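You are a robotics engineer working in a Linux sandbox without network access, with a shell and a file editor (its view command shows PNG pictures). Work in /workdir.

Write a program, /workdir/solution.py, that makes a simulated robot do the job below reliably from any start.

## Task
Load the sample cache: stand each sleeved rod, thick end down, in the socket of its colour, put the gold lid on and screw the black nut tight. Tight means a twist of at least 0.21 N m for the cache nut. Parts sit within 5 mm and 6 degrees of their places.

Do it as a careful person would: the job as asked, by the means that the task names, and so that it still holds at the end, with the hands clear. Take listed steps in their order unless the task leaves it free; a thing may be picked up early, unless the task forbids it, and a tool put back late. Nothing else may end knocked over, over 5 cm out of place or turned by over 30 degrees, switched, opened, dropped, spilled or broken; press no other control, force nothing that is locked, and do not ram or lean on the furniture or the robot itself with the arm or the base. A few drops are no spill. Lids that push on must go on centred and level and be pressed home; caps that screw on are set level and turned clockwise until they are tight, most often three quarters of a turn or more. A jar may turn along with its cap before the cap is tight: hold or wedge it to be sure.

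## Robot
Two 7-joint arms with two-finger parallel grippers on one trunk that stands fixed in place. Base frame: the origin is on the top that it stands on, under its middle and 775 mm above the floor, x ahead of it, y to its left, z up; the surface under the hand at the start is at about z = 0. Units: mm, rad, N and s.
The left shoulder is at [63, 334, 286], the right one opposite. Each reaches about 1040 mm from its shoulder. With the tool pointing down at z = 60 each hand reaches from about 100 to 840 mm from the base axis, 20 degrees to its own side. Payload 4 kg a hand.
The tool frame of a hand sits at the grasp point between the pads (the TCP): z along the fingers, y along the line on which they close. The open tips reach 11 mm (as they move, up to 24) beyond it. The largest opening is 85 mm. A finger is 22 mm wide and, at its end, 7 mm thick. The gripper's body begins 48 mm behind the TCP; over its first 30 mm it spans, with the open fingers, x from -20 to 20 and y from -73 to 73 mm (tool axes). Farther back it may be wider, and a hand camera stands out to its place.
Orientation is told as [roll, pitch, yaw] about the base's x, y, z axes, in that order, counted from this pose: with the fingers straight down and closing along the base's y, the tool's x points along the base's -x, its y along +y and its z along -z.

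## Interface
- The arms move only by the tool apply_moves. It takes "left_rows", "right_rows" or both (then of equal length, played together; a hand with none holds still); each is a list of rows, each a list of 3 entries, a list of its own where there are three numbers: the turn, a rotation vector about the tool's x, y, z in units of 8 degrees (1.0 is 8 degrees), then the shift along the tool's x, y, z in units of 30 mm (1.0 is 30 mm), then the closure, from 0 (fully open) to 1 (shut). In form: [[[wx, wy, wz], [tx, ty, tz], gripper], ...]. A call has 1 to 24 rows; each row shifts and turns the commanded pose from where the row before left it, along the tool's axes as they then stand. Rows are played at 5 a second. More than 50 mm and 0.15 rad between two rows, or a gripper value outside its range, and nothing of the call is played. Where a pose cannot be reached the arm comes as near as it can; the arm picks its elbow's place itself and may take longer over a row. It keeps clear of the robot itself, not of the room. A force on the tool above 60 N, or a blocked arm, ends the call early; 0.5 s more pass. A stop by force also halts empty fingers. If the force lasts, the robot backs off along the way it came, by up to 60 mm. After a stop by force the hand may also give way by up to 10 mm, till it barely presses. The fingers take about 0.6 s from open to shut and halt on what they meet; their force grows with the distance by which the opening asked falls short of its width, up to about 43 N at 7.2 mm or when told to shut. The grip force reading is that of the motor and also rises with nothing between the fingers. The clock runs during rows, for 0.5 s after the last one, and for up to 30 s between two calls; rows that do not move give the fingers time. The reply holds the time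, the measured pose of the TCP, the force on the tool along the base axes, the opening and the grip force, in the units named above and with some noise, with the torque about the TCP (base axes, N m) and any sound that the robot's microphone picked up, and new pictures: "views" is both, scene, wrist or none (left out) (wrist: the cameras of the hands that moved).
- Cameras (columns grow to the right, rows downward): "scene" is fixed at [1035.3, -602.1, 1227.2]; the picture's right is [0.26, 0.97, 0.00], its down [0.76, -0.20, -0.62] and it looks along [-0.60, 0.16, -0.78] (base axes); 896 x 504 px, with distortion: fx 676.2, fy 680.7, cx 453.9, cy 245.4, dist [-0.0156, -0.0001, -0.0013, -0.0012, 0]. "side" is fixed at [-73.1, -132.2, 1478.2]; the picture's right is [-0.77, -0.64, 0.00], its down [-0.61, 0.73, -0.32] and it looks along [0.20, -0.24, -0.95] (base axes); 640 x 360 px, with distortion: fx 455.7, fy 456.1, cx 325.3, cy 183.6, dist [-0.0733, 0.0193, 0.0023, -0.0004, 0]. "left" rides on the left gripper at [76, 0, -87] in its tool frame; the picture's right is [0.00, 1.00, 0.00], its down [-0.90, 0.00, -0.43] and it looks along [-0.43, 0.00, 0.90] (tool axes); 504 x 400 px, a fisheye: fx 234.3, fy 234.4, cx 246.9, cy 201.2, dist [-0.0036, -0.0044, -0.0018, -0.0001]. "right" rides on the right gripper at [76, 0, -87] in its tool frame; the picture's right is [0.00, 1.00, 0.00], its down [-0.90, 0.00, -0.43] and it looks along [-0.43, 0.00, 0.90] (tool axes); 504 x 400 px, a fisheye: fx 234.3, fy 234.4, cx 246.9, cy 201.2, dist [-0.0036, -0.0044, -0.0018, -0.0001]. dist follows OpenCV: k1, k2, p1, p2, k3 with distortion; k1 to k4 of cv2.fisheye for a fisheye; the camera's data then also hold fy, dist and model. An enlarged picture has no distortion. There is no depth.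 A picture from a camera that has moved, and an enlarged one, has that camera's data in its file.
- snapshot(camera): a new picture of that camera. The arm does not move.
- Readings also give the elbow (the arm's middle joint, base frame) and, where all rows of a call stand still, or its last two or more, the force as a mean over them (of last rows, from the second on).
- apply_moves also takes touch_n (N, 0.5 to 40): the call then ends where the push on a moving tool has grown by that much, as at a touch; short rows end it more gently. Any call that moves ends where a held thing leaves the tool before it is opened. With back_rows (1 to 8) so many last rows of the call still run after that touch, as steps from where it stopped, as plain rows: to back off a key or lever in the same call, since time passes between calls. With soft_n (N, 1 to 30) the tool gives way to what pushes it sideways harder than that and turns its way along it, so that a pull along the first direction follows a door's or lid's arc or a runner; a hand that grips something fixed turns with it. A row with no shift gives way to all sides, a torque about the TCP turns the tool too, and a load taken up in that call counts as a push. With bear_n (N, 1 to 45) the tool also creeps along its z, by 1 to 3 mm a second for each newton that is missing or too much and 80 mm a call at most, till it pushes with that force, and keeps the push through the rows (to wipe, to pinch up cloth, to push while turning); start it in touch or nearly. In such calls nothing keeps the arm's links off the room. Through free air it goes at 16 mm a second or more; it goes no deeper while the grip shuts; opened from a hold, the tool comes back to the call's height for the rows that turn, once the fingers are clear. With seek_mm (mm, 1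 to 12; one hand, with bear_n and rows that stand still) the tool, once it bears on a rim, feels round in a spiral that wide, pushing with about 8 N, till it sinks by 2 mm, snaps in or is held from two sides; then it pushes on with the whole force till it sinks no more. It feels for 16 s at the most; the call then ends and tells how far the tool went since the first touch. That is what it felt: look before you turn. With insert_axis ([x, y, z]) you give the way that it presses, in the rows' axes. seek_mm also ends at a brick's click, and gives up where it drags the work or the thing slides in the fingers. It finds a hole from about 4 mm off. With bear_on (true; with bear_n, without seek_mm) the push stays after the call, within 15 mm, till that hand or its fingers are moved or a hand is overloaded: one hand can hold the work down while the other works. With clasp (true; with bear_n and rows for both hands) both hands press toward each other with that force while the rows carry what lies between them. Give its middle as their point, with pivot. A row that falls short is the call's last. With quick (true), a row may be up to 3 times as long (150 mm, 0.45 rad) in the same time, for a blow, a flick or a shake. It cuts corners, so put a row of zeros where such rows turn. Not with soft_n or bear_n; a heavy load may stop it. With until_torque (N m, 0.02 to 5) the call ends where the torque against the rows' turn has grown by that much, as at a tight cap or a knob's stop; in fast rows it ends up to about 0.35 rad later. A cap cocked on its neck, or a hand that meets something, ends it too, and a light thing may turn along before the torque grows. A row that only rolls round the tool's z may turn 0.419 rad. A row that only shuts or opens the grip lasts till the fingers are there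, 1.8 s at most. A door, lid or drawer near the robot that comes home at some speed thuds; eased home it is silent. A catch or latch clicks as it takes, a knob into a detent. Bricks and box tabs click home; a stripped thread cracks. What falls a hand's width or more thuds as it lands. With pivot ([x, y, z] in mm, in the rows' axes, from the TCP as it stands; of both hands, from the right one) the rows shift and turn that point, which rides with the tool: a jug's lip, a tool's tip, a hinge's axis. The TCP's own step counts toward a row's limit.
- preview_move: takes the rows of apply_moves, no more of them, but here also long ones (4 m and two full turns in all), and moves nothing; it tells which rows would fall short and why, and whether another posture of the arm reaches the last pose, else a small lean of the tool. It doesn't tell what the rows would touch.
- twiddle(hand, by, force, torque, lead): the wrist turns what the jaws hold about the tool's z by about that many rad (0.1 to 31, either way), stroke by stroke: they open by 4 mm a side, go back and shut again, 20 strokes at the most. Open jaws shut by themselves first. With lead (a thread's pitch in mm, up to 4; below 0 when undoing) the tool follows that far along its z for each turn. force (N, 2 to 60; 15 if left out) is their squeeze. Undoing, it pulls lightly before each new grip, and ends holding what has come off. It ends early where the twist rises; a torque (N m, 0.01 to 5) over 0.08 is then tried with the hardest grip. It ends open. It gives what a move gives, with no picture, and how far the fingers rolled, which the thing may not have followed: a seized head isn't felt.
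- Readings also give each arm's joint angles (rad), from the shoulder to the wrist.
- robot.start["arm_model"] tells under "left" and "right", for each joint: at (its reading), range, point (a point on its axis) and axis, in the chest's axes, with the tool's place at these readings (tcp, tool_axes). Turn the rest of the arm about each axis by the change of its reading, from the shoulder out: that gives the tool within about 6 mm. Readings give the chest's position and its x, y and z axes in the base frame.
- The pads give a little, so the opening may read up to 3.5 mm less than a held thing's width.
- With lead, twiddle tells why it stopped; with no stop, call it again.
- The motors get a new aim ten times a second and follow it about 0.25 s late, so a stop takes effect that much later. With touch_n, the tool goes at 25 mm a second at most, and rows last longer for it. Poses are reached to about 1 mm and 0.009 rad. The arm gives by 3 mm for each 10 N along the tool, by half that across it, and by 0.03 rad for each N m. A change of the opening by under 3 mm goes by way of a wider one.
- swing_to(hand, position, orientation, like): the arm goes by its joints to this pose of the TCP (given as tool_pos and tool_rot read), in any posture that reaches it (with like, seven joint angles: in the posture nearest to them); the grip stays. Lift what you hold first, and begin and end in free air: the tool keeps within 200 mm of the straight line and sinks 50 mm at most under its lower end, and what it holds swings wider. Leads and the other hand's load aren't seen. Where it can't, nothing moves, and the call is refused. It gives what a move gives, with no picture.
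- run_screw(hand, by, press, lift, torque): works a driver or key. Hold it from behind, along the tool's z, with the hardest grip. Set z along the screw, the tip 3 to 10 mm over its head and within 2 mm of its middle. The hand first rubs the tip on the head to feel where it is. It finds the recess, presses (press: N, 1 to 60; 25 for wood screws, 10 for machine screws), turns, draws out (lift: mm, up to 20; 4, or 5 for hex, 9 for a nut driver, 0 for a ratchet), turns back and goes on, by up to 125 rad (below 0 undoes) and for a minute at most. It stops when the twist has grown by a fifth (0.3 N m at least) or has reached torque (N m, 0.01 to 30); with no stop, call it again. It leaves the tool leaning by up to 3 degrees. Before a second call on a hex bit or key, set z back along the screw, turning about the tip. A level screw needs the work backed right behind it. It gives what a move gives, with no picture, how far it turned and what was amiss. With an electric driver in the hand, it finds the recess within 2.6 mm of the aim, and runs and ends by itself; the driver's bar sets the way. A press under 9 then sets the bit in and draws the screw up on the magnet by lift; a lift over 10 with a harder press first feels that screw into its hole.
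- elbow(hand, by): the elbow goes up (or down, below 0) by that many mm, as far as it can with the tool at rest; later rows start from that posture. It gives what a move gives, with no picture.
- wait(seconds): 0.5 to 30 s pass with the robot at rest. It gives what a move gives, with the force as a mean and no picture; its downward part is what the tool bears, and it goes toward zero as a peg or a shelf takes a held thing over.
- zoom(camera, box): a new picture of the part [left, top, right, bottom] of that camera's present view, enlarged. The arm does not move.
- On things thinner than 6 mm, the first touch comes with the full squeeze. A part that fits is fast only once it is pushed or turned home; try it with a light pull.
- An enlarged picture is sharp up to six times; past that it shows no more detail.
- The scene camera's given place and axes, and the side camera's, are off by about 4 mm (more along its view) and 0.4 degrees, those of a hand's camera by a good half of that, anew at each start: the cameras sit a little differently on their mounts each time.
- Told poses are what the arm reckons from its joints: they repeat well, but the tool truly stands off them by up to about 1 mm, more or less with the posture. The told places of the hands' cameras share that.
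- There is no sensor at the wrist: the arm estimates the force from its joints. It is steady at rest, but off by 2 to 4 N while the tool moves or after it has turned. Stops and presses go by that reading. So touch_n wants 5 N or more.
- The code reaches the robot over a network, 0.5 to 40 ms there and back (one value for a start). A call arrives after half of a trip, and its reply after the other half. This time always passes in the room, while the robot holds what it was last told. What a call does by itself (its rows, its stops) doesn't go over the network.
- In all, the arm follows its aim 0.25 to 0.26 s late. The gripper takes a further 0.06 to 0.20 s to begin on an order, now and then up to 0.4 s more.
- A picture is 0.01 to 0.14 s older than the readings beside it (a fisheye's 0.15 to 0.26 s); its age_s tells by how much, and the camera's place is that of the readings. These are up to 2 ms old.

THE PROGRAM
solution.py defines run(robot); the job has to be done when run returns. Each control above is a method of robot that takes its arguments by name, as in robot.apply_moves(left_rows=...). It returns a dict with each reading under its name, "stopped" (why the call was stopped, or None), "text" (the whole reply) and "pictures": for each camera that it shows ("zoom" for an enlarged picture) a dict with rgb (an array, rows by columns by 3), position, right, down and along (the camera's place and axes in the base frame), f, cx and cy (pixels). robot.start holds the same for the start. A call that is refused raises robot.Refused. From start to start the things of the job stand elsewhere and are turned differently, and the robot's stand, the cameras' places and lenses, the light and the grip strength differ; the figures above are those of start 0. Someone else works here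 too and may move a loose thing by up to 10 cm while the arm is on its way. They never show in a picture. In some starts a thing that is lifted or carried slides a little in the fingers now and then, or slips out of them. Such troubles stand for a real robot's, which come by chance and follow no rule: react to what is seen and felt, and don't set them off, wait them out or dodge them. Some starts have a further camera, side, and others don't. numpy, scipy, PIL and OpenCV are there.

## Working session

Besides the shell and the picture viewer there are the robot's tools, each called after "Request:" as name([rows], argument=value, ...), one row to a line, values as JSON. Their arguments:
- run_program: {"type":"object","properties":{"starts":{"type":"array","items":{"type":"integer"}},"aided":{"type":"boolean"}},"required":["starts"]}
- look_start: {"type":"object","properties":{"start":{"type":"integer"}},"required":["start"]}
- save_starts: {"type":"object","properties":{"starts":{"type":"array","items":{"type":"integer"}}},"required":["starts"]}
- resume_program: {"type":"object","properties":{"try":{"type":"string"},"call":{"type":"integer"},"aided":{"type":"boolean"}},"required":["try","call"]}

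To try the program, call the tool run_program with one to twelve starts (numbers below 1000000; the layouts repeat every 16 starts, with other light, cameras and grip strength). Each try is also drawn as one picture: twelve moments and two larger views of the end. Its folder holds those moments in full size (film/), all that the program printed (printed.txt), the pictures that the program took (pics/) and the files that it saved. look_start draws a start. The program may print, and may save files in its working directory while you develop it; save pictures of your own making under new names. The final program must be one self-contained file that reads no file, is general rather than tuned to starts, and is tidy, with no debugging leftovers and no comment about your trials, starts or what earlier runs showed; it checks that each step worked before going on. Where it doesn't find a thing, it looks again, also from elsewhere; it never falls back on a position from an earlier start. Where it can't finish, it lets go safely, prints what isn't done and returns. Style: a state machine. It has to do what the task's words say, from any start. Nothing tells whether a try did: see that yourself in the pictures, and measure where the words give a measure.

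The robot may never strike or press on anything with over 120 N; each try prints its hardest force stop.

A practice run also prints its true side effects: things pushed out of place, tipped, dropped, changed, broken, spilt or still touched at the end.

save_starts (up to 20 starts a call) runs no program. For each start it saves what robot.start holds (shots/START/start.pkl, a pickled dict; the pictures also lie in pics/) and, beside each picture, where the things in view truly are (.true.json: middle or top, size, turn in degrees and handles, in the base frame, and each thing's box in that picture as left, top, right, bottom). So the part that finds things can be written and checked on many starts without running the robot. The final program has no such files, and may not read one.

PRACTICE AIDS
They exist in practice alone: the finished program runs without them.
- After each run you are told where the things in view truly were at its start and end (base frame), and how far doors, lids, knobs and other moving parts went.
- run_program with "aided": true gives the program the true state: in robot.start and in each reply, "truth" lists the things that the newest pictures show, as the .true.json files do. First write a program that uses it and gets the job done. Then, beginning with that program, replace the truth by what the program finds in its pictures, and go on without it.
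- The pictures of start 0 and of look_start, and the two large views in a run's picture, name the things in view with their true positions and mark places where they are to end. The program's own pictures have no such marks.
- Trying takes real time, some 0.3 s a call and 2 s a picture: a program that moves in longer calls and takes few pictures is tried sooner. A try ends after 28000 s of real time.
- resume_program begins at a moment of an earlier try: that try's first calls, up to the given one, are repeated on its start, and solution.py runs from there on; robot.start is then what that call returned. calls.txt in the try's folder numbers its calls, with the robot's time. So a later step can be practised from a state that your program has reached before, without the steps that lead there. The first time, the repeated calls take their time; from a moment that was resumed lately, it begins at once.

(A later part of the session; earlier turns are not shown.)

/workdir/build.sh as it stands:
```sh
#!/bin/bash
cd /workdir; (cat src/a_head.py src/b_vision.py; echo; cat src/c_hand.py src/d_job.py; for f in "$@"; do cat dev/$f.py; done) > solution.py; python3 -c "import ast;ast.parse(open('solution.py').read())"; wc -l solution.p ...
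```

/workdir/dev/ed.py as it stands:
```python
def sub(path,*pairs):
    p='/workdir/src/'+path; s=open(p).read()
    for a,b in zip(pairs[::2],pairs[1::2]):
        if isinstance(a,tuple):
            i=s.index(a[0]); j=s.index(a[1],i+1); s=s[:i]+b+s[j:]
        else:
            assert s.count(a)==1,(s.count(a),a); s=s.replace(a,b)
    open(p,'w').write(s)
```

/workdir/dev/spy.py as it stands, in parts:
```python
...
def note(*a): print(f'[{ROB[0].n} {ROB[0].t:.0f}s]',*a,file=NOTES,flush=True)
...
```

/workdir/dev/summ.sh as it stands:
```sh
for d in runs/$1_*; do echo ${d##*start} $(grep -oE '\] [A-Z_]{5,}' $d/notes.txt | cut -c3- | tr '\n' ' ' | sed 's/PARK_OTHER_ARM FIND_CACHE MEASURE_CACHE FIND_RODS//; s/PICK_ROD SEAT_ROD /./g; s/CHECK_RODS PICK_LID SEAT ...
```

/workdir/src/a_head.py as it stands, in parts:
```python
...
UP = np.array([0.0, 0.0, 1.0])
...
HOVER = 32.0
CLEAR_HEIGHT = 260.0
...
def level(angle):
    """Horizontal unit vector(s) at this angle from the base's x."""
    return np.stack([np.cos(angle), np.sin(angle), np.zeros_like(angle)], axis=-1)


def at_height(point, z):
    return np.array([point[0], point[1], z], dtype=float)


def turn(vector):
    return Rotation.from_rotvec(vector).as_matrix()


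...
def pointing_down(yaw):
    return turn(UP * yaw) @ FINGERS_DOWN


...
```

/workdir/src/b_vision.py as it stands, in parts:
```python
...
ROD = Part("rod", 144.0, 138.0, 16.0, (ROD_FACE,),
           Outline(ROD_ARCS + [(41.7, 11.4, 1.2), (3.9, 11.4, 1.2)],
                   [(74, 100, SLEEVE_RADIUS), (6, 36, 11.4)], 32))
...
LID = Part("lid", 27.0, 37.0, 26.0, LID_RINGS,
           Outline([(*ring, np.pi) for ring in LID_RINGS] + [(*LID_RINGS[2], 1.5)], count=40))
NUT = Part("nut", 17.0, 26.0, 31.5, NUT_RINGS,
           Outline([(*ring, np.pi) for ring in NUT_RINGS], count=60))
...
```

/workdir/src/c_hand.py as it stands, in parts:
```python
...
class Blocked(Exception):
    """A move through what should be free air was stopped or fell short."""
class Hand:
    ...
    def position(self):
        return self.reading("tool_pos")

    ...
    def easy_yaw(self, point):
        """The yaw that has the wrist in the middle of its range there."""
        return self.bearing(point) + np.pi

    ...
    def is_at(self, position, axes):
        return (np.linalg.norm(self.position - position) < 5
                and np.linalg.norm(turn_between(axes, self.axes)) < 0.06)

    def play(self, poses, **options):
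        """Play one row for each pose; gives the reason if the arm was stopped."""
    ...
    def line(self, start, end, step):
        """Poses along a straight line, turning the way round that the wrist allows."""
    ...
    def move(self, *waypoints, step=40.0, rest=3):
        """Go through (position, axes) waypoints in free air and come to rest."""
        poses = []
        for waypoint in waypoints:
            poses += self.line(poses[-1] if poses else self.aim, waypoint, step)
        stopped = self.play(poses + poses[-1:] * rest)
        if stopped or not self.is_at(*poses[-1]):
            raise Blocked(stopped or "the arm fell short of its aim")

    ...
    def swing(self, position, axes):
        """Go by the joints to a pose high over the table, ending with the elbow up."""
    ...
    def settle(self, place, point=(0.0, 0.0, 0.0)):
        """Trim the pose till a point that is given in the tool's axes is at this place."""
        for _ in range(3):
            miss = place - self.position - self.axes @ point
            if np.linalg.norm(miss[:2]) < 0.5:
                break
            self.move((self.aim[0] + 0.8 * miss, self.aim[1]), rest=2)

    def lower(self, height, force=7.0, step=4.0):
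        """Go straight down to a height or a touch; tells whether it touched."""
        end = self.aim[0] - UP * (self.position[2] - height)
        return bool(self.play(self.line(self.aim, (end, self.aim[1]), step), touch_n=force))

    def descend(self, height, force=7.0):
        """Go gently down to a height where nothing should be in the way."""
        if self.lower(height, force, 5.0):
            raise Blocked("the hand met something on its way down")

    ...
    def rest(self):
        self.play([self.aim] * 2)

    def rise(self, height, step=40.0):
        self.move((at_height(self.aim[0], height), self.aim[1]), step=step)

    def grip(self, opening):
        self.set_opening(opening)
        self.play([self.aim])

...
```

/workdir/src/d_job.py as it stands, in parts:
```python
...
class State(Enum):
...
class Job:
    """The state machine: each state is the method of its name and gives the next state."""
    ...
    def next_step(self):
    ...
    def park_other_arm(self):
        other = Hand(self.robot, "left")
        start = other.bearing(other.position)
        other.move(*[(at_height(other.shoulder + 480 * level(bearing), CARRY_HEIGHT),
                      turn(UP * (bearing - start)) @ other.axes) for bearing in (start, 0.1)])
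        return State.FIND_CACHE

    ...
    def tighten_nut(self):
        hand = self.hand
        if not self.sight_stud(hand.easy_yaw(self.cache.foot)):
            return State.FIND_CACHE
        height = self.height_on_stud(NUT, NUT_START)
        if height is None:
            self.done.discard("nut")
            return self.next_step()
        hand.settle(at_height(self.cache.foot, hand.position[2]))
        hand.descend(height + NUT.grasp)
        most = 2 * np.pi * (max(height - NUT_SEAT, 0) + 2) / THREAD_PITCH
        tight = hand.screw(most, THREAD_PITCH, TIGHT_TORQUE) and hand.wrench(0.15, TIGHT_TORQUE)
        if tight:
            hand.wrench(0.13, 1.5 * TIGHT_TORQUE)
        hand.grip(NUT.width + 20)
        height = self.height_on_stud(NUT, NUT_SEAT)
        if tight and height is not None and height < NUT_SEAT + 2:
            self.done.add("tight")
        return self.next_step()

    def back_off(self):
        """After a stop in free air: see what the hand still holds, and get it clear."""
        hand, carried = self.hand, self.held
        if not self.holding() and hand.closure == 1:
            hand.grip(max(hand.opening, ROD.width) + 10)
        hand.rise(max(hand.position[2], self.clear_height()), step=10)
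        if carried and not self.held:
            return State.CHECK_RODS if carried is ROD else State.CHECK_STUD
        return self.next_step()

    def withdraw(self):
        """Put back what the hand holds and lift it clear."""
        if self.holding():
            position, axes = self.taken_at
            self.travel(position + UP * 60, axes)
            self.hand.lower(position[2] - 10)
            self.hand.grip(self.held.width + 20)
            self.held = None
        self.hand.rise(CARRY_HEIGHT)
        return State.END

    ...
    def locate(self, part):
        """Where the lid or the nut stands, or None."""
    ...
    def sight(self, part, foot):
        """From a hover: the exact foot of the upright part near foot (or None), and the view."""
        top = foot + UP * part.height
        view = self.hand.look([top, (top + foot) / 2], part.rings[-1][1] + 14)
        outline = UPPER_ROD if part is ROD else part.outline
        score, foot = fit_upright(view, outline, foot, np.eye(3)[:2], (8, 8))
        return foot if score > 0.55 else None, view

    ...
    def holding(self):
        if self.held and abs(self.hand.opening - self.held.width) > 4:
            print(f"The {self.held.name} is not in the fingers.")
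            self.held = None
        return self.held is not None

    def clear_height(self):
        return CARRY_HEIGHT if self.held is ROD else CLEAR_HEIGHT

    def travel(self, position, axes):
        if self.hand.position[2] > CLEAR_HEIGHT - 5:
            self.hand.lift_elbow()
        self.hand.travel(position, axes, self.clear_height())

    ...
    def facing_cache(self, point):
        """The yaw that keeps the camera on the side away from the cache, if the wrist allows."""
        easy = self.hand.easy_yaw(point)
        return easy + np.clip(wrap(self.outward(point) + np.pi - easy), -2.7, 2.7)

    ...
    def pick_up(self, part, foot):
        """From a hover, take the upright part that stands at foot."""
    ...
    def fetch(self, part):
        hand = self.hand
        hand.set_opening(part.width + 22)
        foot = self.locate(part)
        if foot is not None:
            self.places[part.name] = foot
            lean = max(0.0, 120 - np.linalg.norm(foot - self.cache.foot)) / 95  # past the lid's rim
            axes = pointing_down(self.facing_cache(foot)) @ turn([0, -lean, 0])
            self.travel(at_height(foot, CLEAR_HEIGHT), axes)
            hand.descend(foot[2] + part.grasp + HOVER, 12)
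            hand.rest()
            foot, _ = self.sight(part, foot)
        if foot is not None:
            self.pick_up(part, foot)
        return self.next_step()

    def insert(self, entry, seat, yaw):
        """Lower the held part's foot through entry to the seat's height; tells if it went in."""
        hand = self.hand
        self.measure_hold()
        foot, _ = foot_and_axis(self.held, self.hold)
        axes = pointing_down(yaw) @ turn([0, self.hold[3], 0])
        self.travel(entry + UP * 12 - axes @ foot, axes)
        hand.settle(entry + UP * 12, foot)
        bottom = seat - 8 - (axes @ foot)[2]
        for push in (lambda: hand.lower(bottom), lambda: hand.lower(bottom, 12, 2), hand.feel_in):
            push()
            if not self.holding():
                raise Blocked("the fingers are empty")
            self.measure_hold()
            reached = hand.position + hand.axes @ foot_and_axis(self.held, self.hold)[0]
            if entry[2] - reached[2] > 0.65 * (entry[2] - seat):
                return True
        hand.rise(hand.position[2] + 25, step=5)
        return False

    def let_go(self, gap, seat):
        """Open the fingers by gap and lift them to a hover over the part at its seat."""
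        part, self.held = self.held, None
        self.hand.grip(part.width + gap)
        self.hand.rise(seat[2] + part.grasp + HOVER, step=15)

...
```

```bash
cd /workdir && sed -n 128,141p runs/019_start70/trace.txt | cut -c1-420; grep -n "START_NUT" -A22 runs/019_start70/notes.txt | cut -c1-220 | head -50
```

```text
190 apply_moves {'right_rows': 15} 288.1 [77.2, -570.4, 260.3] [0.0, 0.0, 1.66] F [1.4, -0.7, 0.7] T [0.18, 0.04, -0.02] w 31.0 43.9 q [-1.477, -0.103, 0.026, 2.117, 0.002, 1.129, 0.019] 
193 apply_moves {'right_rows': 6} 290.0 [84.5, -645.6, 232.4] [-0.002, -0.005, 1.651] F [0.3, -2.2, -1.3] T [0.27, 0.07, -0.08] w 31.0 43.5 q [-1.454, 0.115, 0.051, 1.997, -0.01, 1.035, 0.019] 
194 apply_moves {'right_rows': 3} 291.1 [85.7, -645.6, 232.2] [-0.002, -0.005, 1.651] F [0.3, -1.3, -0.1] T [0.11, -0.03, 0.06] w 31.0 43.6 q [-1.452, 0.115, 0.051, 1.997, -0.009, 1.035, 0.016] 
195 apply_moves {'right_rows': 3} 292.2 [84.5, -644.6, 232.0] [-0.002, -0.005, 1.651] F [-0.4, 0.4, -0.4] T [-0.18, -0.28, -0.09] w 31.0 44.1 q [-1.454, 0.113, 0.051, 2.0, -0.009, 1.033, 0.017] 
196 apply_moves {'right_rows': 3} 293.3 [85.5, -645.6, 231.8] [-0.002, -0.005, 1.651] F [0.6, 0.1, 0.0] T [-0.16, -0.08, -0.03] w 31.0 43.8 q [-1.452, 0.115, 0.051, 1.997, -0.01, 1.035, 0.016] 
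197 apply_moves {'right_rows': 7, 'touch_n': 7.0} 295.0 [85.6, -645.8, 220.0] [-0.002, -0.005, 1.651] F [0.2, -1.7, 0.9] T [0.55, 0.14, 0.08] w 31.0 43.6 q [-1.529, 0.136, -0.037, 2.019, 0.003, 0.993, 0.0] stopped in row 6 (right hand): the force on the tool changed by as much as was asked; the commanded pose now lies on the row's line, as far along as the tool got
199 apply_moves {'right_rows': 7, 'touch_n': 12} 296.6 [85.5, -645.7, 219.8] [-0.002, -0.005, 1.651] F [0.1, -0.1, 0.4] T [-0.02, 0.05, -0.16] w 31.0 44.3 q [-1.527, 0.136, -0.033, 2.019, 0.002, 0.993, 0.002] stopped in row 5 (right hand): the force on the tool changed by as much as was asked; the commanded pose now lies on the row's line, as far along as the tool got
201 apply_moves {'right_rows': 3, 'bear_n': 10, 'seek_mm': 4, 'insert_axis': [0.004999979166692708, 0.0019999736667356827, 0.9999855000517082]} 313.8 [84.9, -645.0, 215.1] [0.0, -0.005, 1.644] F [3.9, -1.8, 7.3] T [-0.31, -0.33, -0.02] w 31.0 43.6 q [-1.496, 0.14, 0.0, 2.032, 0.0, 0.976, -0.002] the right tool went since the first touch: [-0.6, 0.8, -4.5]
203 apply_moves {'right_rows': 1} 315.5 [85.0, -645.0, 215.1] [0.002, -0.007, 1.644] F [-1.4, 0.9, -0.3] T [-0.39, -0.3, -0.07] w 51.5 0.1 q [-1.494, 0.14, 0.0, 2.032, 0.002, 0.976, -0.003] 
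204 apply_moves {'right_rows': 6} 317.2 [82.3, -642.4, 243.2] [0.002, -0.007, 1.644] F [-0.2, 0.8, -0.9] T [-0.16, -0.09, -0.16] w 51.5 0.1 q [-1.494, 0.094, 0.009, 1.981, 0.002, 1.072, 0.005] 
205 apply_moves {'right_rows': 5} 318.7 [82.3, -642.0, 260.2] [0.002, -0.006, 1.644] F [-0.1, 1.3, -0.8] T [-0.09, -0.05, -0.28] w 51.5 0.1 q [-1.491, 0.073, 0.012, 1.943, 0.0, 1.131, 0.005] 
206 apply_moves {'right_rows': 6} 320.5 [83.0, -642.7, 360.0] [0.008, -0.012, 1.644] F [0.0, 1.3, -0.1] T [-0.34, 0.01, -0.18] w 53.6 0.0 q [-1.461, 0.01, 0.033, 1.677, 0.007, 1.464, -0.003] 
207 swing_to {'hand': 'right', 'position': [101.35524902861918, -789.6413284036245, 360.0], 'orientation': [0.0, 0.0, 1.6603117698279333], 'like': [-1.48128088376186, 0.3, 0.0, 1.5, 0.0, 1.3, 0.0]} 322.3 [101.3, -789.7, 359.9] [-0.005, 0.0, 1.661] F [-0.2, 1.1, 0.0] T [-0.24, 0.06, 0.0] w 53.6 0.0 q [-1.44, 0.356, 0.073, 1.25, -0.031, 1.538, 0.03] 
209 swing_to {'hand': 'right', 'position': [121.64091416516014, -679.0158676675264, 360.0], 'orientation': [0.0, 0.0, 1.7453292519943295], 'like': [-1.3962634015954636, 0.3, 0.0, 1.5, 0.0, 1.3, 0.0]} 324.0 [121.8, -678.6, 359.7] [0.001, 0.005, 1.745] F [0.7, 1.8, -0.9] T [-0.36, -0.05, -0.12] w 53.6 0.1 q [-1.433, 0.096, -0.04, 1.587, 0.005, 1.452, -0.002] 
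133:[189 284s] START_NUT 
134-[191 288s]     find_rings (0.99, [  85.29 -645.21    0.  ])
135-[191 288s]     find_stud [  85.35 -645.19  195.  ]
136-[192 288s]     fit_hold (0.79, [ 0.71 -0.05  8.17 -0.    0.  ])
137-[197 295s]     lower True [  85.6 -645.8  220. ] foot [  85.64 -645.72  194.83]
138-[198 295s]     fit_hold (0.85, [ 0.57 -0.06  8.37 -0.    0.01])
139-[199 297s]     lower True [  85.5 -645.7  219.8] foot [  85.54 -645.62  194.43]
140-[200 297s]     fit_hold (0.84, [ 0.56 -0.07  8.38 -0.    0.01])
141-[201 314s]    > apply_moves SEEK [84.9, -645.0, 215.1] [-0.31, -0.33, -0.02] 31.0 the right tool went since the first touch: [-0.6, 0.8, -4.5]
142-[202 314s]     fit_hold (0.83, [ 0.26 -0.1   8.55 -0.    0.01])
143-[204 317s] BACK_OFF 
144-[205 319s] PICK_NUT 
145-[216 332s]     find_rings (0.42, [ 531.29 -128.95    0.  ])
146-[218 334s]     find_rings (0.59, [ 305.09 -125.15    0.  ])
147-[223 341s]     find_rings (0.45, [ 531.34 -128.97    0.  ])
148-[225 343s]     find_rings (0.59, [ 304.94 -124.97    0.  ])
149-[230 350s]     find_rings (0.48, [ 531.5  -129.31    0.  ])
150-[239 361s] PICK_NUT 
151-[249 374s]     find_rings (0.43, [ 531.29 -129.35    0.  ])
152-[251 376s]     find_rings (0.59, [ 305.09 -125.35    0.  ])
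153-[256 383s]     find_rings (0.44, [ 530.74 -129.37    0.  ])
154-[258 385s]     find_rings (0.56, [ 304.94 -127.97    0.  ])
155-[263 392s]     find_rings (0.47, [ 531.1  -128.91    0.  ])
```

```bash
cd /workdir && for r in 014 018 019; do bash dev/summ.sh $r; done | cut -c1-200
```

```text
44 ......CHECK_RODS PICK_LID SEAT_LID PICK_NUT START_NUT TIGHTEN_NUT WITHDRAW | lows 8 seek 0 | 154.7 190.48 190.13 182.71 | 37.6 TTT 3 3
45 ......CHECK_RODS PICK_LID SEAT_LID PICK_NUT START_NUT TIGHTEN_NUT WITHDRAW | lows 9 seek 1 | 154.17 191.44 191. 183.13 | 38.1 TTT 3 8
46 ......CHECK_RODS PICK_LID PICK_LID SEAT_LID PICK_NUT START_NUT TIGHTEN_NUT WITHDRAW | lows 8 seek 0 | 154.76 189. 189.51 181.87 | 38.1 TTT 3 4
47 ......CHECK_RODS PICK_LID SEAT_LID PICK_NUT START_NUT TIGHTEN_NUT WITHDRAW | lows 8 seek 0 | 155.16 189.62 189.06 182.18 | 38.1 TTF 9
48 ......CHECK_RODS PICK_LID SEAT_LID PICK_NUT START_NUT TIGHTEN_NUT WITHDRAW | lows 8 seek 0 | 155.58 189.6 189.56 182.15 | 37.6 TTT 3 3
49 ......CHECK_RODS PICK_LID SEAT_LID PICK_NUT START_NUT TIGHTEN_NUT WITHDRAW | lows 8 seek 0 | 155.44 190.29 189.76 182.23 | 38.1 TTF 3
50 ......CHECK_RODS PICK_LID SEAT_LID PICK_NUT START_NUT TIGHTEN_NUT WITHDRAW | lows 8 seek 0 | 154.11 189.94 189.56 182.19 | 38.2 TTT 4 4
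51 ......CHECK_RODS PICK_LID SEAT_LID PICK_NUT START_NUT TIGHTEN_NUT WITHDRAW | lows 8 seek 0 | 155.24 189.98 189.99 182.32 | 38.1 TTF 3
52 ......CHECK_RODS PICK_LID SEAT_LID PICK_NUT START_NUT TIGHTEN_NUT WITHDRAW | lows 8 seek 0 | 155.2 190.05 189.56 182.33 | 38.1 TTT 5 4
53 ......CHECK_RODS PICK_LID SEAT_LID PICK_NUT START_NUT TIGHTEN_NUT WITHDRAW | lows 8 seek 0 | 155.55 190.9 190.09 182.92 | 37.9 TTF 3
54 ......CHECK_RODS PICK_LID SEAT_LID PICK_NUT START_NUT TIGHTEN_NUT WITHDRAW | lows 8 seek 0 | 154.9 190.01 190.58 182.63 | 38.1 TTF 3
55 ......CHECK_RODS PICK_LID SEAT_LID PICK_NUT START_NUT TIGHTEN_NUT WITHDRAW | lows 8 seek 0 | 154.43 189.45 189.24 182.23 | 38.1 TTT 3 6
56 ......L N | lows 9 seek 1 | 154.42 188.98 189.51 181.34 | 37.9 TTF 3
57 ......L N | lows 8 seek 0 | 154.24 189.72 190.15 181.82 | 37.6 TTT 4 5
58 ......CHECK_RODS PICK_LID SEAT_LID BACK_OFF CHECK_STUD PICK_LID SEAT_LID CHECK_STUD N | lows 8 seek 0 | 150.8 155.39 190.05 190.17 182.67 | 38.1 TTF 4
59 ......L N | lows 8 seek 0 | 155.57 189.68 189.74 183.1 | 37.6 TTF 4
60 ......L N | lows 8 seek 0 | 154.9 189.05 189.05 181.54 | 37.6 TTF 3
61 ......L N | lows 8 seek 0 | 155.58 190.13 190.27 182.44 | 38.1 TTT 3 4
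62 ......L N | lows 8 seek 0 | 153.77 189.18 189.08 181.99 | 38.1 TTF 3
63 ......L N | lows 8 seek 0 | 155.59 189.75 189.92 182.7 | 38.1 TTT 3 3
64 ......L N | lows 8 seek 0 | 155.28 189.4 188.71 181.43 | 37.6 TTT 3 7
65 ......L N | lows 8 seek 0 | 154.01 189.69 189.65 182.33 | 38.1 TTT 9 4
66 ......L N | lows 8 seek 0 | 155.51 189.68 190.36 182.03 | 38.1 TTF 3
67 ......L N | lows 8 seek 0 | 155.92 189.83 189.01 182.35 | 38.1 TTT 4 4
68 ......L PICK_NUT N | lows 8 seek 0 | 154.44 190.26 190.02 182.43 | 37.6 TTF 4
69 ......L N | lows 8 seek 0 | 154.52 190.57 190.65 182.75 | 37.9 TTT 3 5
70 ......L PICK_NUT START_NUT BACK_OFF PICK_NUT PICK_NUT PICK_NUT PICK_NUT PICK_NUT WITHDRAW | lows 10 seek 1 | 154.78 | 0
71 ......L PICK_NUT START_NUT CHECK_STUD TIGHTEN_NUT TIGHTEN_NUT WITHDRAW | lows 8 seek 0 | 155.2 189.89 190.35 182.94 182.58 182.21 | 38.3 TFTTT 3 8
72 ......L N | lows 8 seek 0 | 155.37 189.97 190.27 182.8 | 37.9 TTT 3 4
73 ......L N | lows 8 seek 0 | 154.47 190.08 190.32 182.51 | 37.6 TTF 3
74 ......L N | lows 8 seek 0 | 156.15 190.04 190.67 182.99 | 38.1 TTT 9 4
75 ......CHECK_RODS PICK_LID PICK_LID SEAT_LID CHECK_STUD N | lows 8 seek 0 | 154.98 190.19 190.29 182.92 | 37.6 TTT 4 3
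76 ......L N | lows 8 seek 0 | 153.81 189.46 189.2 181.94 | 37.6 TTT 3 3
77 ......L N | lows 8 seek 0 | 154.76 190.1 189.93 182.81 | 38.1 TTT 4 5
78 ......CHECK_RODS PICK_LID PICK_LID SEAT_LID CHECK_STUD N | lows 8 seek 0 | 155.72 190.4 189.76 182.13 | 38.1 TTT 3 7
79 ......L N | lows 8 seek 0 | 154.4 190.03 190.35 182.55 | 38.1 TTF 3
```

```bash
cd /workdir && grep -l -i "crack" runs/01[489]_*/trace.txt | wc -l; cd dev && cat > /tmp/e1.py <<'EOF'
from ed import sub
sub('c_hand.py',
('        poses = []\n        for waypoint in waypoints:','    def travel('),
'''        for route in (waypoints, waypoints[-1:]):  # the second go makes good a near miss
            poses = []
            for waypoint in route:
                poses += self.line(poses[-1] if poses else self.aim, waypoint, step)
            stopped = self.play(poses + poses[-1:] * rest)
            if stopped or np.linalg.norm(self.position - poses[-1][0]) > 20:
                break
            if self.is_at(*poses[-1]):
                return
        raise Blocked(stopped or "the arm fell short of its aim")

''')
sub('d_job.py',
('        hand, carried = self.hand, self.held','    def withdraw('),
'''        hand = self.hand
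        if not self.holding() and hand.closure == 1:
            hand.grip(max(hand.opening, ROD.width) + 10)
        hand.rise(max(hand.position[2], self.clear_height()), step=10)
        if self.taken_at and not self.held:
            return State.CHECK_STUD if "rods" in self.done else State.CHECK_RODS
        return self.next_step()

''',
('        foot = self.locate(part)\n','    def insert('),
'''        foot = self.locate(part)
        if foot is None:
            return State.CHECK_STUD
        self.places[part.name] = foot
        lean = max(0.0, 120 - np.linalg.norm(foot - self.cache.foot)) / 95  # past the lid's rim
        axes = pointing_down(self.facing_cache(foot)) @ turn([0, -lean, 0])
        self.travel(at_height(foot, CLEAR_HEIGHT), axes)
        hand.descend(foot[2] + part.grasp + HOVER, 12)
        hand.rest()
        foot, _ = self.sight(part, foot)
        if foot is not None:
            self.pick_up(part, foot)
        return self.next_step()

''')
EOF
PYTHONPATH=. python3 /tmp/e1.py && cat > t_settle.py <<'EOF'


def run(robot):
    np.set_printoptions(precision=2,suppress=True,linewidth=200)
    j=Job(robot); j.park_other_arm(); h=j.hand; rng=np.random.default_rng(1)
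    f=open('settle.txt','w')
    c=np.array([85.,-645,300]); ax=pointing_down(h.easy_yaw(c))
    h.swing(c+UP*60,ax)
    for gain in (0.8,0.5,0.3):
        for t in range(14):
            h.move((c+[-8,75,28]+rng.normal(0,1,3),ax))
            place=c+rng.normal(0,1,3)
            h.move((place,ax))
            out=[]
            for k in range(3):
                miss=place-h.position; p=h.position
                h.move((h.aim[0]+gain*miss,h.aim[1]),rest=2)
                out+=[*miss[:2],*(h.position-p)[:2]]
            p=h.position; h.lower(p[2]-12)
            print(gain,*np.round(out+[*(place-p)[:2],*(h.position-p)[:2]],2),file=f,flush=True)
EOF
cd .. && ./build.sh t_settle
```

```text
0
1130 solution.py
```

Request:
run_program(starts=[70], aided=true)

```text
start 70: the program ran to its end; ended at 352 s after 255 calls; force stops 0; side effects: none; picture: runs/020_start70/film.png
truly, at the start (base frame, mm): sleeved rod middle [465.0, -319.0, 80.0], turned -177.0 degrees; sleeved rod middle [488.0, -374.0, 80.0], turned -127.0 degrees; sleeved rod middle [441.0, -263.0, 80.0], turned 133.0 degrees; sleeved rod middle [409.0, -342.0, 80.0], turned -17.0 degrees; sleeved rod middle [512.0, -429.0, 80.0], turned -77.0 degrees; sleeved rod middle [456.0, -453.0, 80.0], turned 83.0 degrees; cache lid middle [-10.0, -822.0, 14.0], turned 154.0 degrees; cache nut middle [102.0, -805.0, 9.0], turned 170.0 degrees; weighing cup middle [480.0, -560.0, 40.0], turned -90.0 degrees; rod rack middle [449.0, -358.0, 21.0], turned -67.0 degrees; soil cup middle [620.0, -550.0, 48.0], turned -90.0 degrees; soil scoop middle [610.0, -350.0, 21.0], turned -90.0 degrees; soil tamper middle [240.0, -220.0, 68.0], turned -90.0 degrees; bench scale middle [510.0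, -730.0, 9.0], turned -90.0 degrees; jar lid middle [750.0, -470.0, 89.0], turned -86.0 degrees; jar lid middle [758.0, -565.0, 89.0], turned -78.0 degrees
truly, at the end (base frame, mm): sleeved rod middle [465.0, -319.0, 80.0], turned -177.0 degrees; sleeved rod middle [488.0, -374.0, 80.0], turned -127.0 degrees; sleeved rod middle [441.0, -263.0, 80.0], turned 133.0 degrees; sleeved rod middle [409.0, -342.0, 80.0], turned -17.0 degrees; sleeved rod middle [512.0, -429.0, 80.0], turned -77.0 degrees; sleeved rod middle [456.0, -453.0, 80.0], turned 83.0 degrees; cache lid middle [-10.0, -822.0, 14.0], turned 154.0 degrees; cache nut middle [102.0, -805.0, 9.0], turned 170.0 degrees; sample cache middle [85.0, -645.0, 98.0], turned -90.0 degrees
```

```bash
cd /workdir && python3 - <<'EOF'
import numpy as np
np.set_printoptions(precision=2,suppress=True,linewidth=200)
a=np.loadtxt('runs/020_start70/settle.txt')
for g in (0.8,0.5,0.3):
    b=a[a[:,0]==g]
    m=[np.linalg.norm(b[:,1+4*k:3+4*k],axis=1) for k in range(4)]
    fin=np.linalg.norm(b[:,13:15]-b[:,15:17],axis=1)
    print(g,'miss mean',[round(x.mean(),2) for x in m],'max',[round(x.max(),2) for x in m],'after lower',fin.mean().round(2),fin.max().round(2),'lower drift',b[:,15:17].mean(0),b[:,15:17].std(0))
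    print(b[:4,1:])
EOF
```

```text
0.8 miss mean [np.float64(0.38), np.float64(0.29), np.float64(0.42), np.float64(0.39)] max [np.float64(1.01), np.float64(1.0), np.float64(0.92), np.float64(1.22)] after lower 0.46 0.89 lower drift [-0.05 -0.04] [0.29 0.37]
[[ 0.3  -0.39  1.   -1.1  -0.7   0.71 -1.    0.9   0.3  -0.19  0.    0.    0.3  -0.19  0.1   0.2 ]
 [ 0.39  0.13  0.4   0.3  -0.01 -0.17  0.1   0.   -0.11 -0.17  0.    0.   -0.11 -0.17 -0.1  -0.6 ]
 [-0.    0.04  0.    0.1  -0.   -0.06  0.    0.   -0.   -0.06  0.    0.   -0.   -0.06 -0.1   0.1 ]
 [ 0.12  0.19 -0.1   0.    0.22  0.19  0.    0.    0.22  0.19  0.5   0.3  -0.28 -0.11  0.    0.  ]]
0.5 miss mean [np.float64(0.39), np.float64(0.33), np.float64(0.34), np.float64(0.47)] max [np.float64(0.81), np.float64(0.64), np.float64(0.66), np.float64(1.26)] after lower 0.51 0.77 lower drift [-0.07 -0.02] [0.41 0.4 ]
[[ 0.3   0.25  0.    0.1   0.3   0.15  0.9  -0.1  -0.6   0.25  0.    0.   -0.6   0.25 -0.7   0.7 ]
 [ 0.14  0.06  0.    0.    0.14  0.06  0.    0.    0.14  0.06  0.8  -0.2  -0.66  0.26  0.    0.1 ]
 [ 0.43  0.35  0.1   0.1   0.33  0.25  0.2   0.4   0.13 -0.15  0.    0.    0.13 -0.15  0.4   0.  ]
 [-0.72  0.22 -1.2  -0.2   0.48  0.42  0.    0.    0.48  0.42  1.3   1.3  -0.82 -0.88 -0.1  -0.6 ]]
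0.3 miss mean [np.float64(0.36), np.float64(0.37), np.float64(0.32), np.float64(0.33)] max [np.float64(0.83), np.float64(0.83), np.float64(0.76), np.float64(0.54)] after lower 0.41 0.6 lower drift [ 0.1  -0.07] [0.19 0.33]
[[ 0.31 -0.23  0.1  -0.1   0.21 -0.13  0.    0.    0.21 -0.13 -0.2   0.2   0.41 -0.33 -0.1  -0.2 ]
 [-0.07  0.44  0.1   0.1  -0.17  0.34  0.    0.   -0.17  0.34  0.    0.   -0.17  0.34 -0.1   0.  ]
 [-0.13 -0.12  0.    0.1  -0.13 -0.22  0.    0.   -0.13 -0.22  0.    0.   -0.13 -0.22  0.3   0.1 ]
 [-0.83  0.04  0.    0.   -0.83  0.04 -1.    0.2   0.17 -0.16  0.    0.    0.17 -0.16 -0.1  -0.7 ]]
```

```bash
cd /workdir && sed -i 's/self.aim\[0\] + 0.8 \* miss/self.aim[0] + 0.5 * miss/' src/c_hand.py && cat > dev/sc2.py <<'EOF'
SCAN_ONLY=False
Job.MOST_VISITS=4
SCEN={0:[('rod',0,'lift',10),('rod',1,'down',195),('rod',2,'seat_rod',[40,-40,0]),('rod',3,'pick_rod',[-30,45,0])],
5:[('lid',7,'seat_lid',[50,-30,0]),('nut',8,'start_nut',[-20,-55,0]),('all',9,'tighten_nut',[45,20,0])],
6:[('rod',1,'insert',[2.5,1,0]),('lid',7,'insert',[-1.5,1.5,0]),('all',8,'insert',[1,-1,0])],
7:[('rod',2,'insert',[-3,2,0]),('lid',7,'insert',[2.5,1.5,0]),('all',8,'insert',[-2,-1,0])],
}
_insert=Job.insert
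def insert(self,entry,seat,yaw):
    for sc in list(TODO):
        if sc[2]=='insert' and len(self.done)==sc[1]: TODO.remove(sc); note('FAKE',sc); entry=entry+sc[3]
    return _insert(self,entry,seat,yaw)
Job.insert=insert
EOF
./build.sh spy inj sc2
```

```text
1245 solution.py
```

Request:
run_program(starts=[0,5,6,7], aided=true)

```text
start 0: the program ran to its end; ended at 282 s after 203 calls; force stops 0; side effects: none; picture: runs/021_start0/film.png
truly, at the start (base frame, mm): sleeved rod middle [460.0, -321.0, 80.0], turned 166.0 degrees; sleeved rod middle [466.0, -380.0, 80.0], turned -144.0 degrees; sleeved rod middle [454.0, -261.0, 80.0], turned 116.0 degrees; sleeved rod middle [400.0, -327.0, 80.0], turned -34.0 degrees; sleeved rod middle [472.0, -440.0, 80.0], turned -94.0 degrees; sleeved rod middle [413.0, -446.0, 80.0], turned 66.0 degrees; cache lid middle [20.0, -835.0, 14.0], turned -84.0 degrees; cache nut middle [121.0, -804.0, 9.0], turned 122.0 degrees; rod rack middle [433.0, -354.0, 21.0], turned -84.0 degrees; weighing cup middle [480.0, -560.0, 40.0], turned -90.0 degrees; soil tamper middle [240.0, -220.0, 68.0], turned -90.0 degrees; soil cup middle [620.0, -550.0, 48.0], turned -90.0 degrees; soil scoop middle [610.0, -350.0, 21.0], turned -90.0 degrees; bench scale middle [510.0, -730.0, 9.0], turned -90.0 degrees
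truly, at the end (base frame, mm): sleeved rod middle [85.0, -685.0, 90.0], turned 77.0 degrees; sleeved rod middle [120.0, -665.0, 90.0], turned -167.0 degrees; sleeved rod middle [120.0, -625.0, 90.0], turned -47.0 degrees; sleeved rod middle [85.0, -605.0, 90.0], turned -117.0 degrees; sleeved rod middle [50.0, -625.0, 90.0], turned -109.0 degrees; sleeved rod middle [50.0, -665.0, 90.0], turned -67.0 degrees; cache lid middle [20.0, -835.0, 14.0], turned -84.0 degrees; cache nut middle [121.0, -804.0, 9.0], turned 122.0 degrees; sample cache middle [85.0, -645.0, 98.0], turned -90.0 degrees
truly, parts that move: bench scale tare button slides from 0 (shut) to 2 (open) mm: -0 at the start, -0 to -0 on the way, -0 at the end
scenario 0 [('rod', 0, 'lift', 10), ('rod', 1, 'down', 195), ('rod', 2, 'seat_rod', [40, -40, 0]), ('rod', 3, 'pick_rod', [-30, 45, 0])]
SEAT_ROD was interrupted: the held thing left the tool
The rod is not in the fingers.
The rod is not in the fingers.
SEAT_ROD was interrupted: the fingers are empty
Not done: the lid is not on; the nut is not on; the nut is not tight.

start 5: the program ran to its end; ended at 505 s after 221 calls; force stops 0; side effects: none; picture: runs/021_start5/film.png
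truly, at the start (base frame, mm): sleeved rod middle [478.0, -210.0, 80.0], turned 156.0 degrees; sleeved rod middle [474.0, -270.0, 80.0], turned -154.0 degrees; sleeved rod middle [483.0, -151.0, 80.0], turned 106.0 degrees; sleeved rod middle [418.0, -206.0, 80.0], turned -44.0 degrees; sleeved rod middle [470.0, -330.0, 80.0], turned -104.0 degrees; sleeved rod middle [410.0, -326.0, 80.0], turned 56.0 degrees; cache lid middle [33.0, -724.0, 14.0], turned -89.0 degrees; cache nut middle [148.0, -682.0, 9.0], turned -89.0 degrees; soil tamper middle [240.0, -120.0, 68.0], turned -90.0 degrees; bench scale tare button middle [424.0, -685.0, 19.0], slid to -0.0 (shut 0.0, open 2.0); weighing cup middle [480.0, -460.0, 40.0], turned -90.0 degrees; bench scale middle [510.0, -630.0, 9.0], turned -90.0 degrees; soil cup middle [620.0, -450.0, 48.0], turned -90.0 degrees; rod rack middle [446.0, -238.0, 21.0], turned -94.0 degrees; jar lid middle [758.0, -465.0, 89.0], turned -78.0 degrees; gravel cup middle [760.0, -580.0, 45.0], turned -90.0 degrees
truly, at the end (base frame, mm): sleeved rod middle [85.0, -585.0, 90.0], turned 50.0 degrees; sleeved rod middle [120.0, -565.0, 90.0], turned 168.0 degrees; sleeved rod middle [120.0, -525.0, 90.0], turned -67.0 degrees; sleeved rod middle [85.0, -505.0, 90.0], turned -153.0 degrees; sleeved rod middle [51.0, -525.0, 90.0], turned -134.0 degrees; sleeved rod middle [51.0, -565.0, 90.0], turned -95.0 degrees; cache lid middle [85.0, -546.0, 169.0], turned -61.0 degrees; cache nut middle [85.0, -545.0, 190.0], turned -133.0 degrees; sample cache middle [85.0, -545.0, 98.0], turned -90.0 degrees; tote lid middle [901.0, 292.0, 123.0], turned -84.0 degrees
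truly, parts that move: bench scale tare button slides from 0 (shut) to 2 (open) mm: -0 at the start, -0 to -0 on the way, -0 at the end
scenario 5 [('lid', 7, 'seat_lid', [50, -30, 0]), ('nut', 8, 'start_nut', [-20, -55, 0]), ('all', 9, 'tighten_nut', [45, 20, 0])]
The cache is loaded and shut.

start 6: the program ran to its end; ended at 528 s after 224 calls; force stops 0; side effects: none; picture: runs/021_start6/film.png
truly, at the start (base frame, mm): sleeved rod middle [465.0, -319.0, 80.0], turned -177.0 degrees; sleeved rod middle [488.0, -374.0, 80.0], turned -127.0 degrees; sleeved rod middle [441.0, -264.0, 80.0], turned 133.0 degrees; sleeved rod middle [409.0, -342.0, 80.0], turned -17.0 degrees; sleeved rod middle [511.0, -429.0, 80.0], turned -77.0 degrees; sleeved rod middle [456.0, -453.0, 80.0], turned 83.0 degrees; cache lid middle [-11.0, -822.0, 14.0], turned 154.0 degrees; cache nut middle [102.0, -805.0, 9.0], turned 170.0 degrees; weighing cup middle [480.0, -560.0, 40.0], turned -90.0 degrees; soil tamper middle [240.0, -220.0, 68.0], turned -90.0 degrees; rod rack middle [449.0, -358.0, 21.0], turned -67.0 degrees; soil cup middle [620.0, -550.0, 48.0], turned -90.0 degrees; bench scale middle [510.0, -730.0, 9.0], turned -90.0 degrees; bench scale tare button middle [424.0, -785.0, 19.0], slid to -0.0 (shut 0.0, open 2.0); sample cache middle [85.0, -645.0, 98.0], turned -90.0 degrees
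truly, at the end (base frame, mm): sleeved rod middle [85.0, -685.0, 90.0], turned 92.0 degrees; sleeved rod middle [119.0, -665.0, 90.0], turned -151.0 degrees; sleeved rod middle [119.0, -625.0, 90.0], turned -30.0 degrees; sleeved rod middle [84.0, -605.0, 90.0], turned -98.0 degrees; sleeved rod middle [50.0, -625.0, 90.0], turned -94.0 degrees; sleeved rod middle [50.0, -665.0, 90.0], turned -50.0 degrees; cache lid middle [84.0, -644.0, 169.0], turned -174.0 degrees; cache nut middle [84.0, -645.0, 190.0], turned 139.0 degrees; sample cache middle [84.0, -645.0, 98.0], turned -90.0 degrees
truly, parts that move: bench scale tare button slides from 0 (shut) to 2 (open) mm: -0 at the start, -0 to -0 on the way, -0 at the end
scenario 6 [('rod', 1, 'insert', [2.5, 1, 0]), ('lid', 7, 'insert', [-1.5, 1.5, 0]), ('all', 8, 'insert', [1, -1, 0])]
The cache is loaded and shut.

start 7: the program ran to its end; ended at 519 s after 221 calls; force stops 0; side effects: none; picture: runs/021_start7/film.png
truly, at the start (base frame, mm): sleeved rod middle [462.0, -260.0, 80.0], turned 172.0 degrees; sleeved rod middle [475.0, -319.0, 80.0], turned -138.0 degrees; sleeved rod middle [450.0, -201.0, 80.0], turned 122.0 degrees; sleeved rod middle [404.0, -272.0, 80.0], turned -28.0 degrees; sleeved rod middle [487.0, -378.0, 80.0], turned -88.0 degrees; sleeved rod middle [428.0, -390.0, 80.0], turned 72.0 degrees; cache lid middle [25.0, -807.0, 14.0], turned 47.0 degrees; cache nut middle [151.0, -791.0, 9.0], turned 112.0 degrees; weighing cup middle [480.0, -560.0, 40.0], turned -90.0 degrees; soil cup middle [620.0, -550.0, 48.0], turned -90.0 degrees; rod rack middle [439.0, -296.0, 21.0], turned -78.0 degrees; jar lid middle [750.0, -470.0, 89.0], turned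 -86.0 degrees; soil scoop middle [610.0, -350.0, 21.0], turned -90.0 degrees; bench scale middle [510.0, -730.0, 9.0], turned -90.0 degrees; jar lid middle [758.0, -565.0, 89.0], turned -78.0 degrees; sample jar middle [750.0, -470.0, 47.0], turned -86.0 degrees
truly, at the end (base frame, mm): sleeved rod middle [85.0, -685.0, 90.0], turned 71.0 degrees; sleeved rod middle [120.0, -665.0, 90.0], turned -168.0 degrees; sleeved rod middle [119.0, -625.0, 90.0], turned -49.0 degrees; sleeved rod middle [85.0, -605.0, 90.0], turned -128.0 degrees; sleeved rod middle [51.0, -625.0, 90.0], turned -112.0 degrees; sleeved rod middle [51.0, -665.0, 90.0], turned -69.0 degrees; cache lid middle [85.0, -645.0, 169.0], turned 72.0 degrees; cache nut middle [85.0, -645.0, 190.0], turned 43.0 degrees; sample cache middle [85.0, -645.0, 98.0], turned -90.0 degrees
truly, parts that move: bench scale tare button slides from 0 (shut) to 2 (open) mm: -0 at the start, -0 to -0 on the way, -0 at the end
scenario 7 [('rod', 2, 'insert', [-3, 2, 0]), ('lid', 7, 'insert', [2.5, 1.5, 0]), ('all', 8, 'insert', [-2, -1, 0])]
The cache is loaded and shut.
```

```bash
cd /workdir && bash dev/summ.sh 021 | cut -c1-420; for s in 6 7; do grep -A9 FAKE runs/021_start$s/notes.txt | grep -v "fit_hold\|find_" | cut -c1-210; done
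```

```text
0 .INJECT BACK_OFF TRUTH CHECK_RODS ..INJECT BACK_OFF CHECK_RODS .FIND_CACHE MEASURE_CACHE SEAT_ROD PICK_ROD FIND_RODS ...CHECK_RODS WITHDRAW | lows 6 seek 0 | | 0
5 ......CHECK_RODS PICK_LID SEAT_LID FIND_CACHE SEAT_LID CHECK_STUD PICK_NUT START_NUT FIND_CACHE START_NUT CHECK_STUD TIGHTEN_NUT FIND_CACHE TIGHTEN_NUT WITHDRAW | lows 8 seek 0 | 153.9 189.71 190.57 183. | 37.8 TTT 3 6
6 ......L N | lows 10 seek 2 | 155.78 188.79 189.09 181.76 | 38.1 TTT 3 4
7 ......L N | lows 11 seek 3 | 155.97 190.7 190.17 182.58 | 38.1 TTT 3 6
[70 99s] FAKE ('rod', 1, 'insert', [2.5, 1, 0])
[76 106s]     lower True [  86.4 -603.8  191.8] foot [  86.68 -603.86   51.55]
[78 109s]     lower True [  86.3 -604.   191.8] foot [  86.58 -604.06   51.55]
[80 125s]    > apply_moves SEEK [82.9, -607.5, 157.6] [0.08, 0.08, 0.04] 15.5 the right tool went since the first touch: [-3.5, -3.9, -34.3] / stopped in row 3 (right hand): it sank and bears again, or is held 
[84 129s]     fit_upright (0.65, [  84.6  -605.05   18.  ])
[84 129s] PICK_ROD 
--
[170 266s] FAKE ('lid', 7, 'insert', [-1.5, 1.5, 0])
[175 274s]     lower True [  83.9 -644.5  192.1] foot [  83.97 -644.42  154.38]
[178 277s] CHECK_STUD 
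[180 279s]     fit_upright (0.68, [  84.1  -645.26  155.78])
[180 279s]     height_on_stud 155.78
[180 279s] PICK_NUT 
[188 294s]     lower False [ 101.8 -805.5   59.1]
--
[195 303s] FAKE ('all', 8, 'insert', [1, -1, 0])
[198 307s]     lower True [  86.  -646.   221.3] foot [  85.92 -645.98  193.9 ]
[200 308s]     lower True [  85.9 -645.9  221.2] foot [  85.85 -645.91  193.71]
[202 325s]    > apply_moves SEEK [86.0, -645.0, 216.6] [0.03, 0.35, -0.06] 30.7 the right tool went since the first touch: [0.0, 0.7, -4.8]
[206 330s] CHECK_STUD 
[208 332s]     fit_upright (0.83, [  84.18 -644.74  188.79])
[85 125s] FAKE ('rod', 2, 'insert', [-3, 2, 0])
[89 130s]     lower True [  82.5 -602.4  190.6] foot [  81.95 -602.74   52.09]
[91 133s]     lower True [  82.8 -603.4  190.4] foot [  82.52 -603.88   51.89]
[93 143s]    > apply_moves SEEK [85.0, -606.4, 156.7] [0.1, -0.04, 0.01] 15.9 the right tool went since the first touch: [2.1, -3.3, -33.9] / stopped in row 3 (right hand): it sank and bears again, or is held f
[97 147s]     fit_upright (0.65, [  84.72 -604.62   18.  ])
[97 147s] PICK_ROD 
--
[163 260s] FAKE ('lid', 7, 'insert', [2.5, 1.5, 0])
[166 264s]     lower True [  87.6 -643.2  223.7] foot [  87.61 -644.18  187.78]
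[168 266s]     lower True [  87.7 -643.2  223.7] foot [  87.78 -644.18  187.81]
[170 272s]    > apply_moves SEEK [85.0, -644.2, 191.7] [0.06, -0.01, -0.1] 24.1 the right tool went since the first touch: [-2.6, -0.9, -32.0] / stopped in row 3 (right hand): it sank and bears again, or is hel
[173 275s] CHECK_STUD 
[175 276s]     fit_upright (0.71, [  85.08 -645.21  155.97])
--
[191 302s] FAKE ('all', 8, 'insert', [-2, -1, 0])
[196 308s]     lower True [  82.6 -647.1  220.1] foot [  82.64 -647.01  194.94]
[198 310s]     lower True [  82.6 -647.2  220.1] foot [  82.65 -647.16  195.01]
[200 316s]    > apply_moves SEEK [84.9, -644.8, 214.4] [-0.05, -0.23, -0.03] 31.3 the right tool went since the first touch: [2.4, 2.4, -5.4] / stopped in row 3 (right hand): it sank and bears again, or is held
[203 319s] CHECK_STUD 
[205 320s]     fit_upright (0.82, [  84.83 -645.51  190.7 ])
```

```bash
cd /workdir && cat > dev/sc3.py <<'EOF'
SCAN_ONLY=False
Job.MOST_VISITS=4
SCEN={1:[('all',0,'put',[('nut',84,-70),('lid',124,-125)])],
2:[('all',0,'put',[('nut',100,-10)])],
3:[('all',0,'put',[('nut',88,170)])],
}
_find_rods=Job.find_rods
def find_rods(self):
    for sc in list(TODO):
        TODO.remove(sc); note('FAKE',sc)
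        for name,d,a in sc[3]:
            part={'nut':NUT,'lid':LID}[name]; h=self.hand
            while not self.held: self.fetch(part)
            p=self.cache.foot+d*level(np.radians(a)); ax=pointing_down(self.facing_cache(p))
            self.travel(p+UP*(part.grasp+30),ax); h.lower(part.grasp-6); self.let_go(20,p); h.rise(CLEAR_HEIGHT); self.places.pop(name)
    return _find_rods(self)
Job.find_rods=find_rods
EOF
./build.sh spy inj sc3
```

```text
1249 solution.py
```

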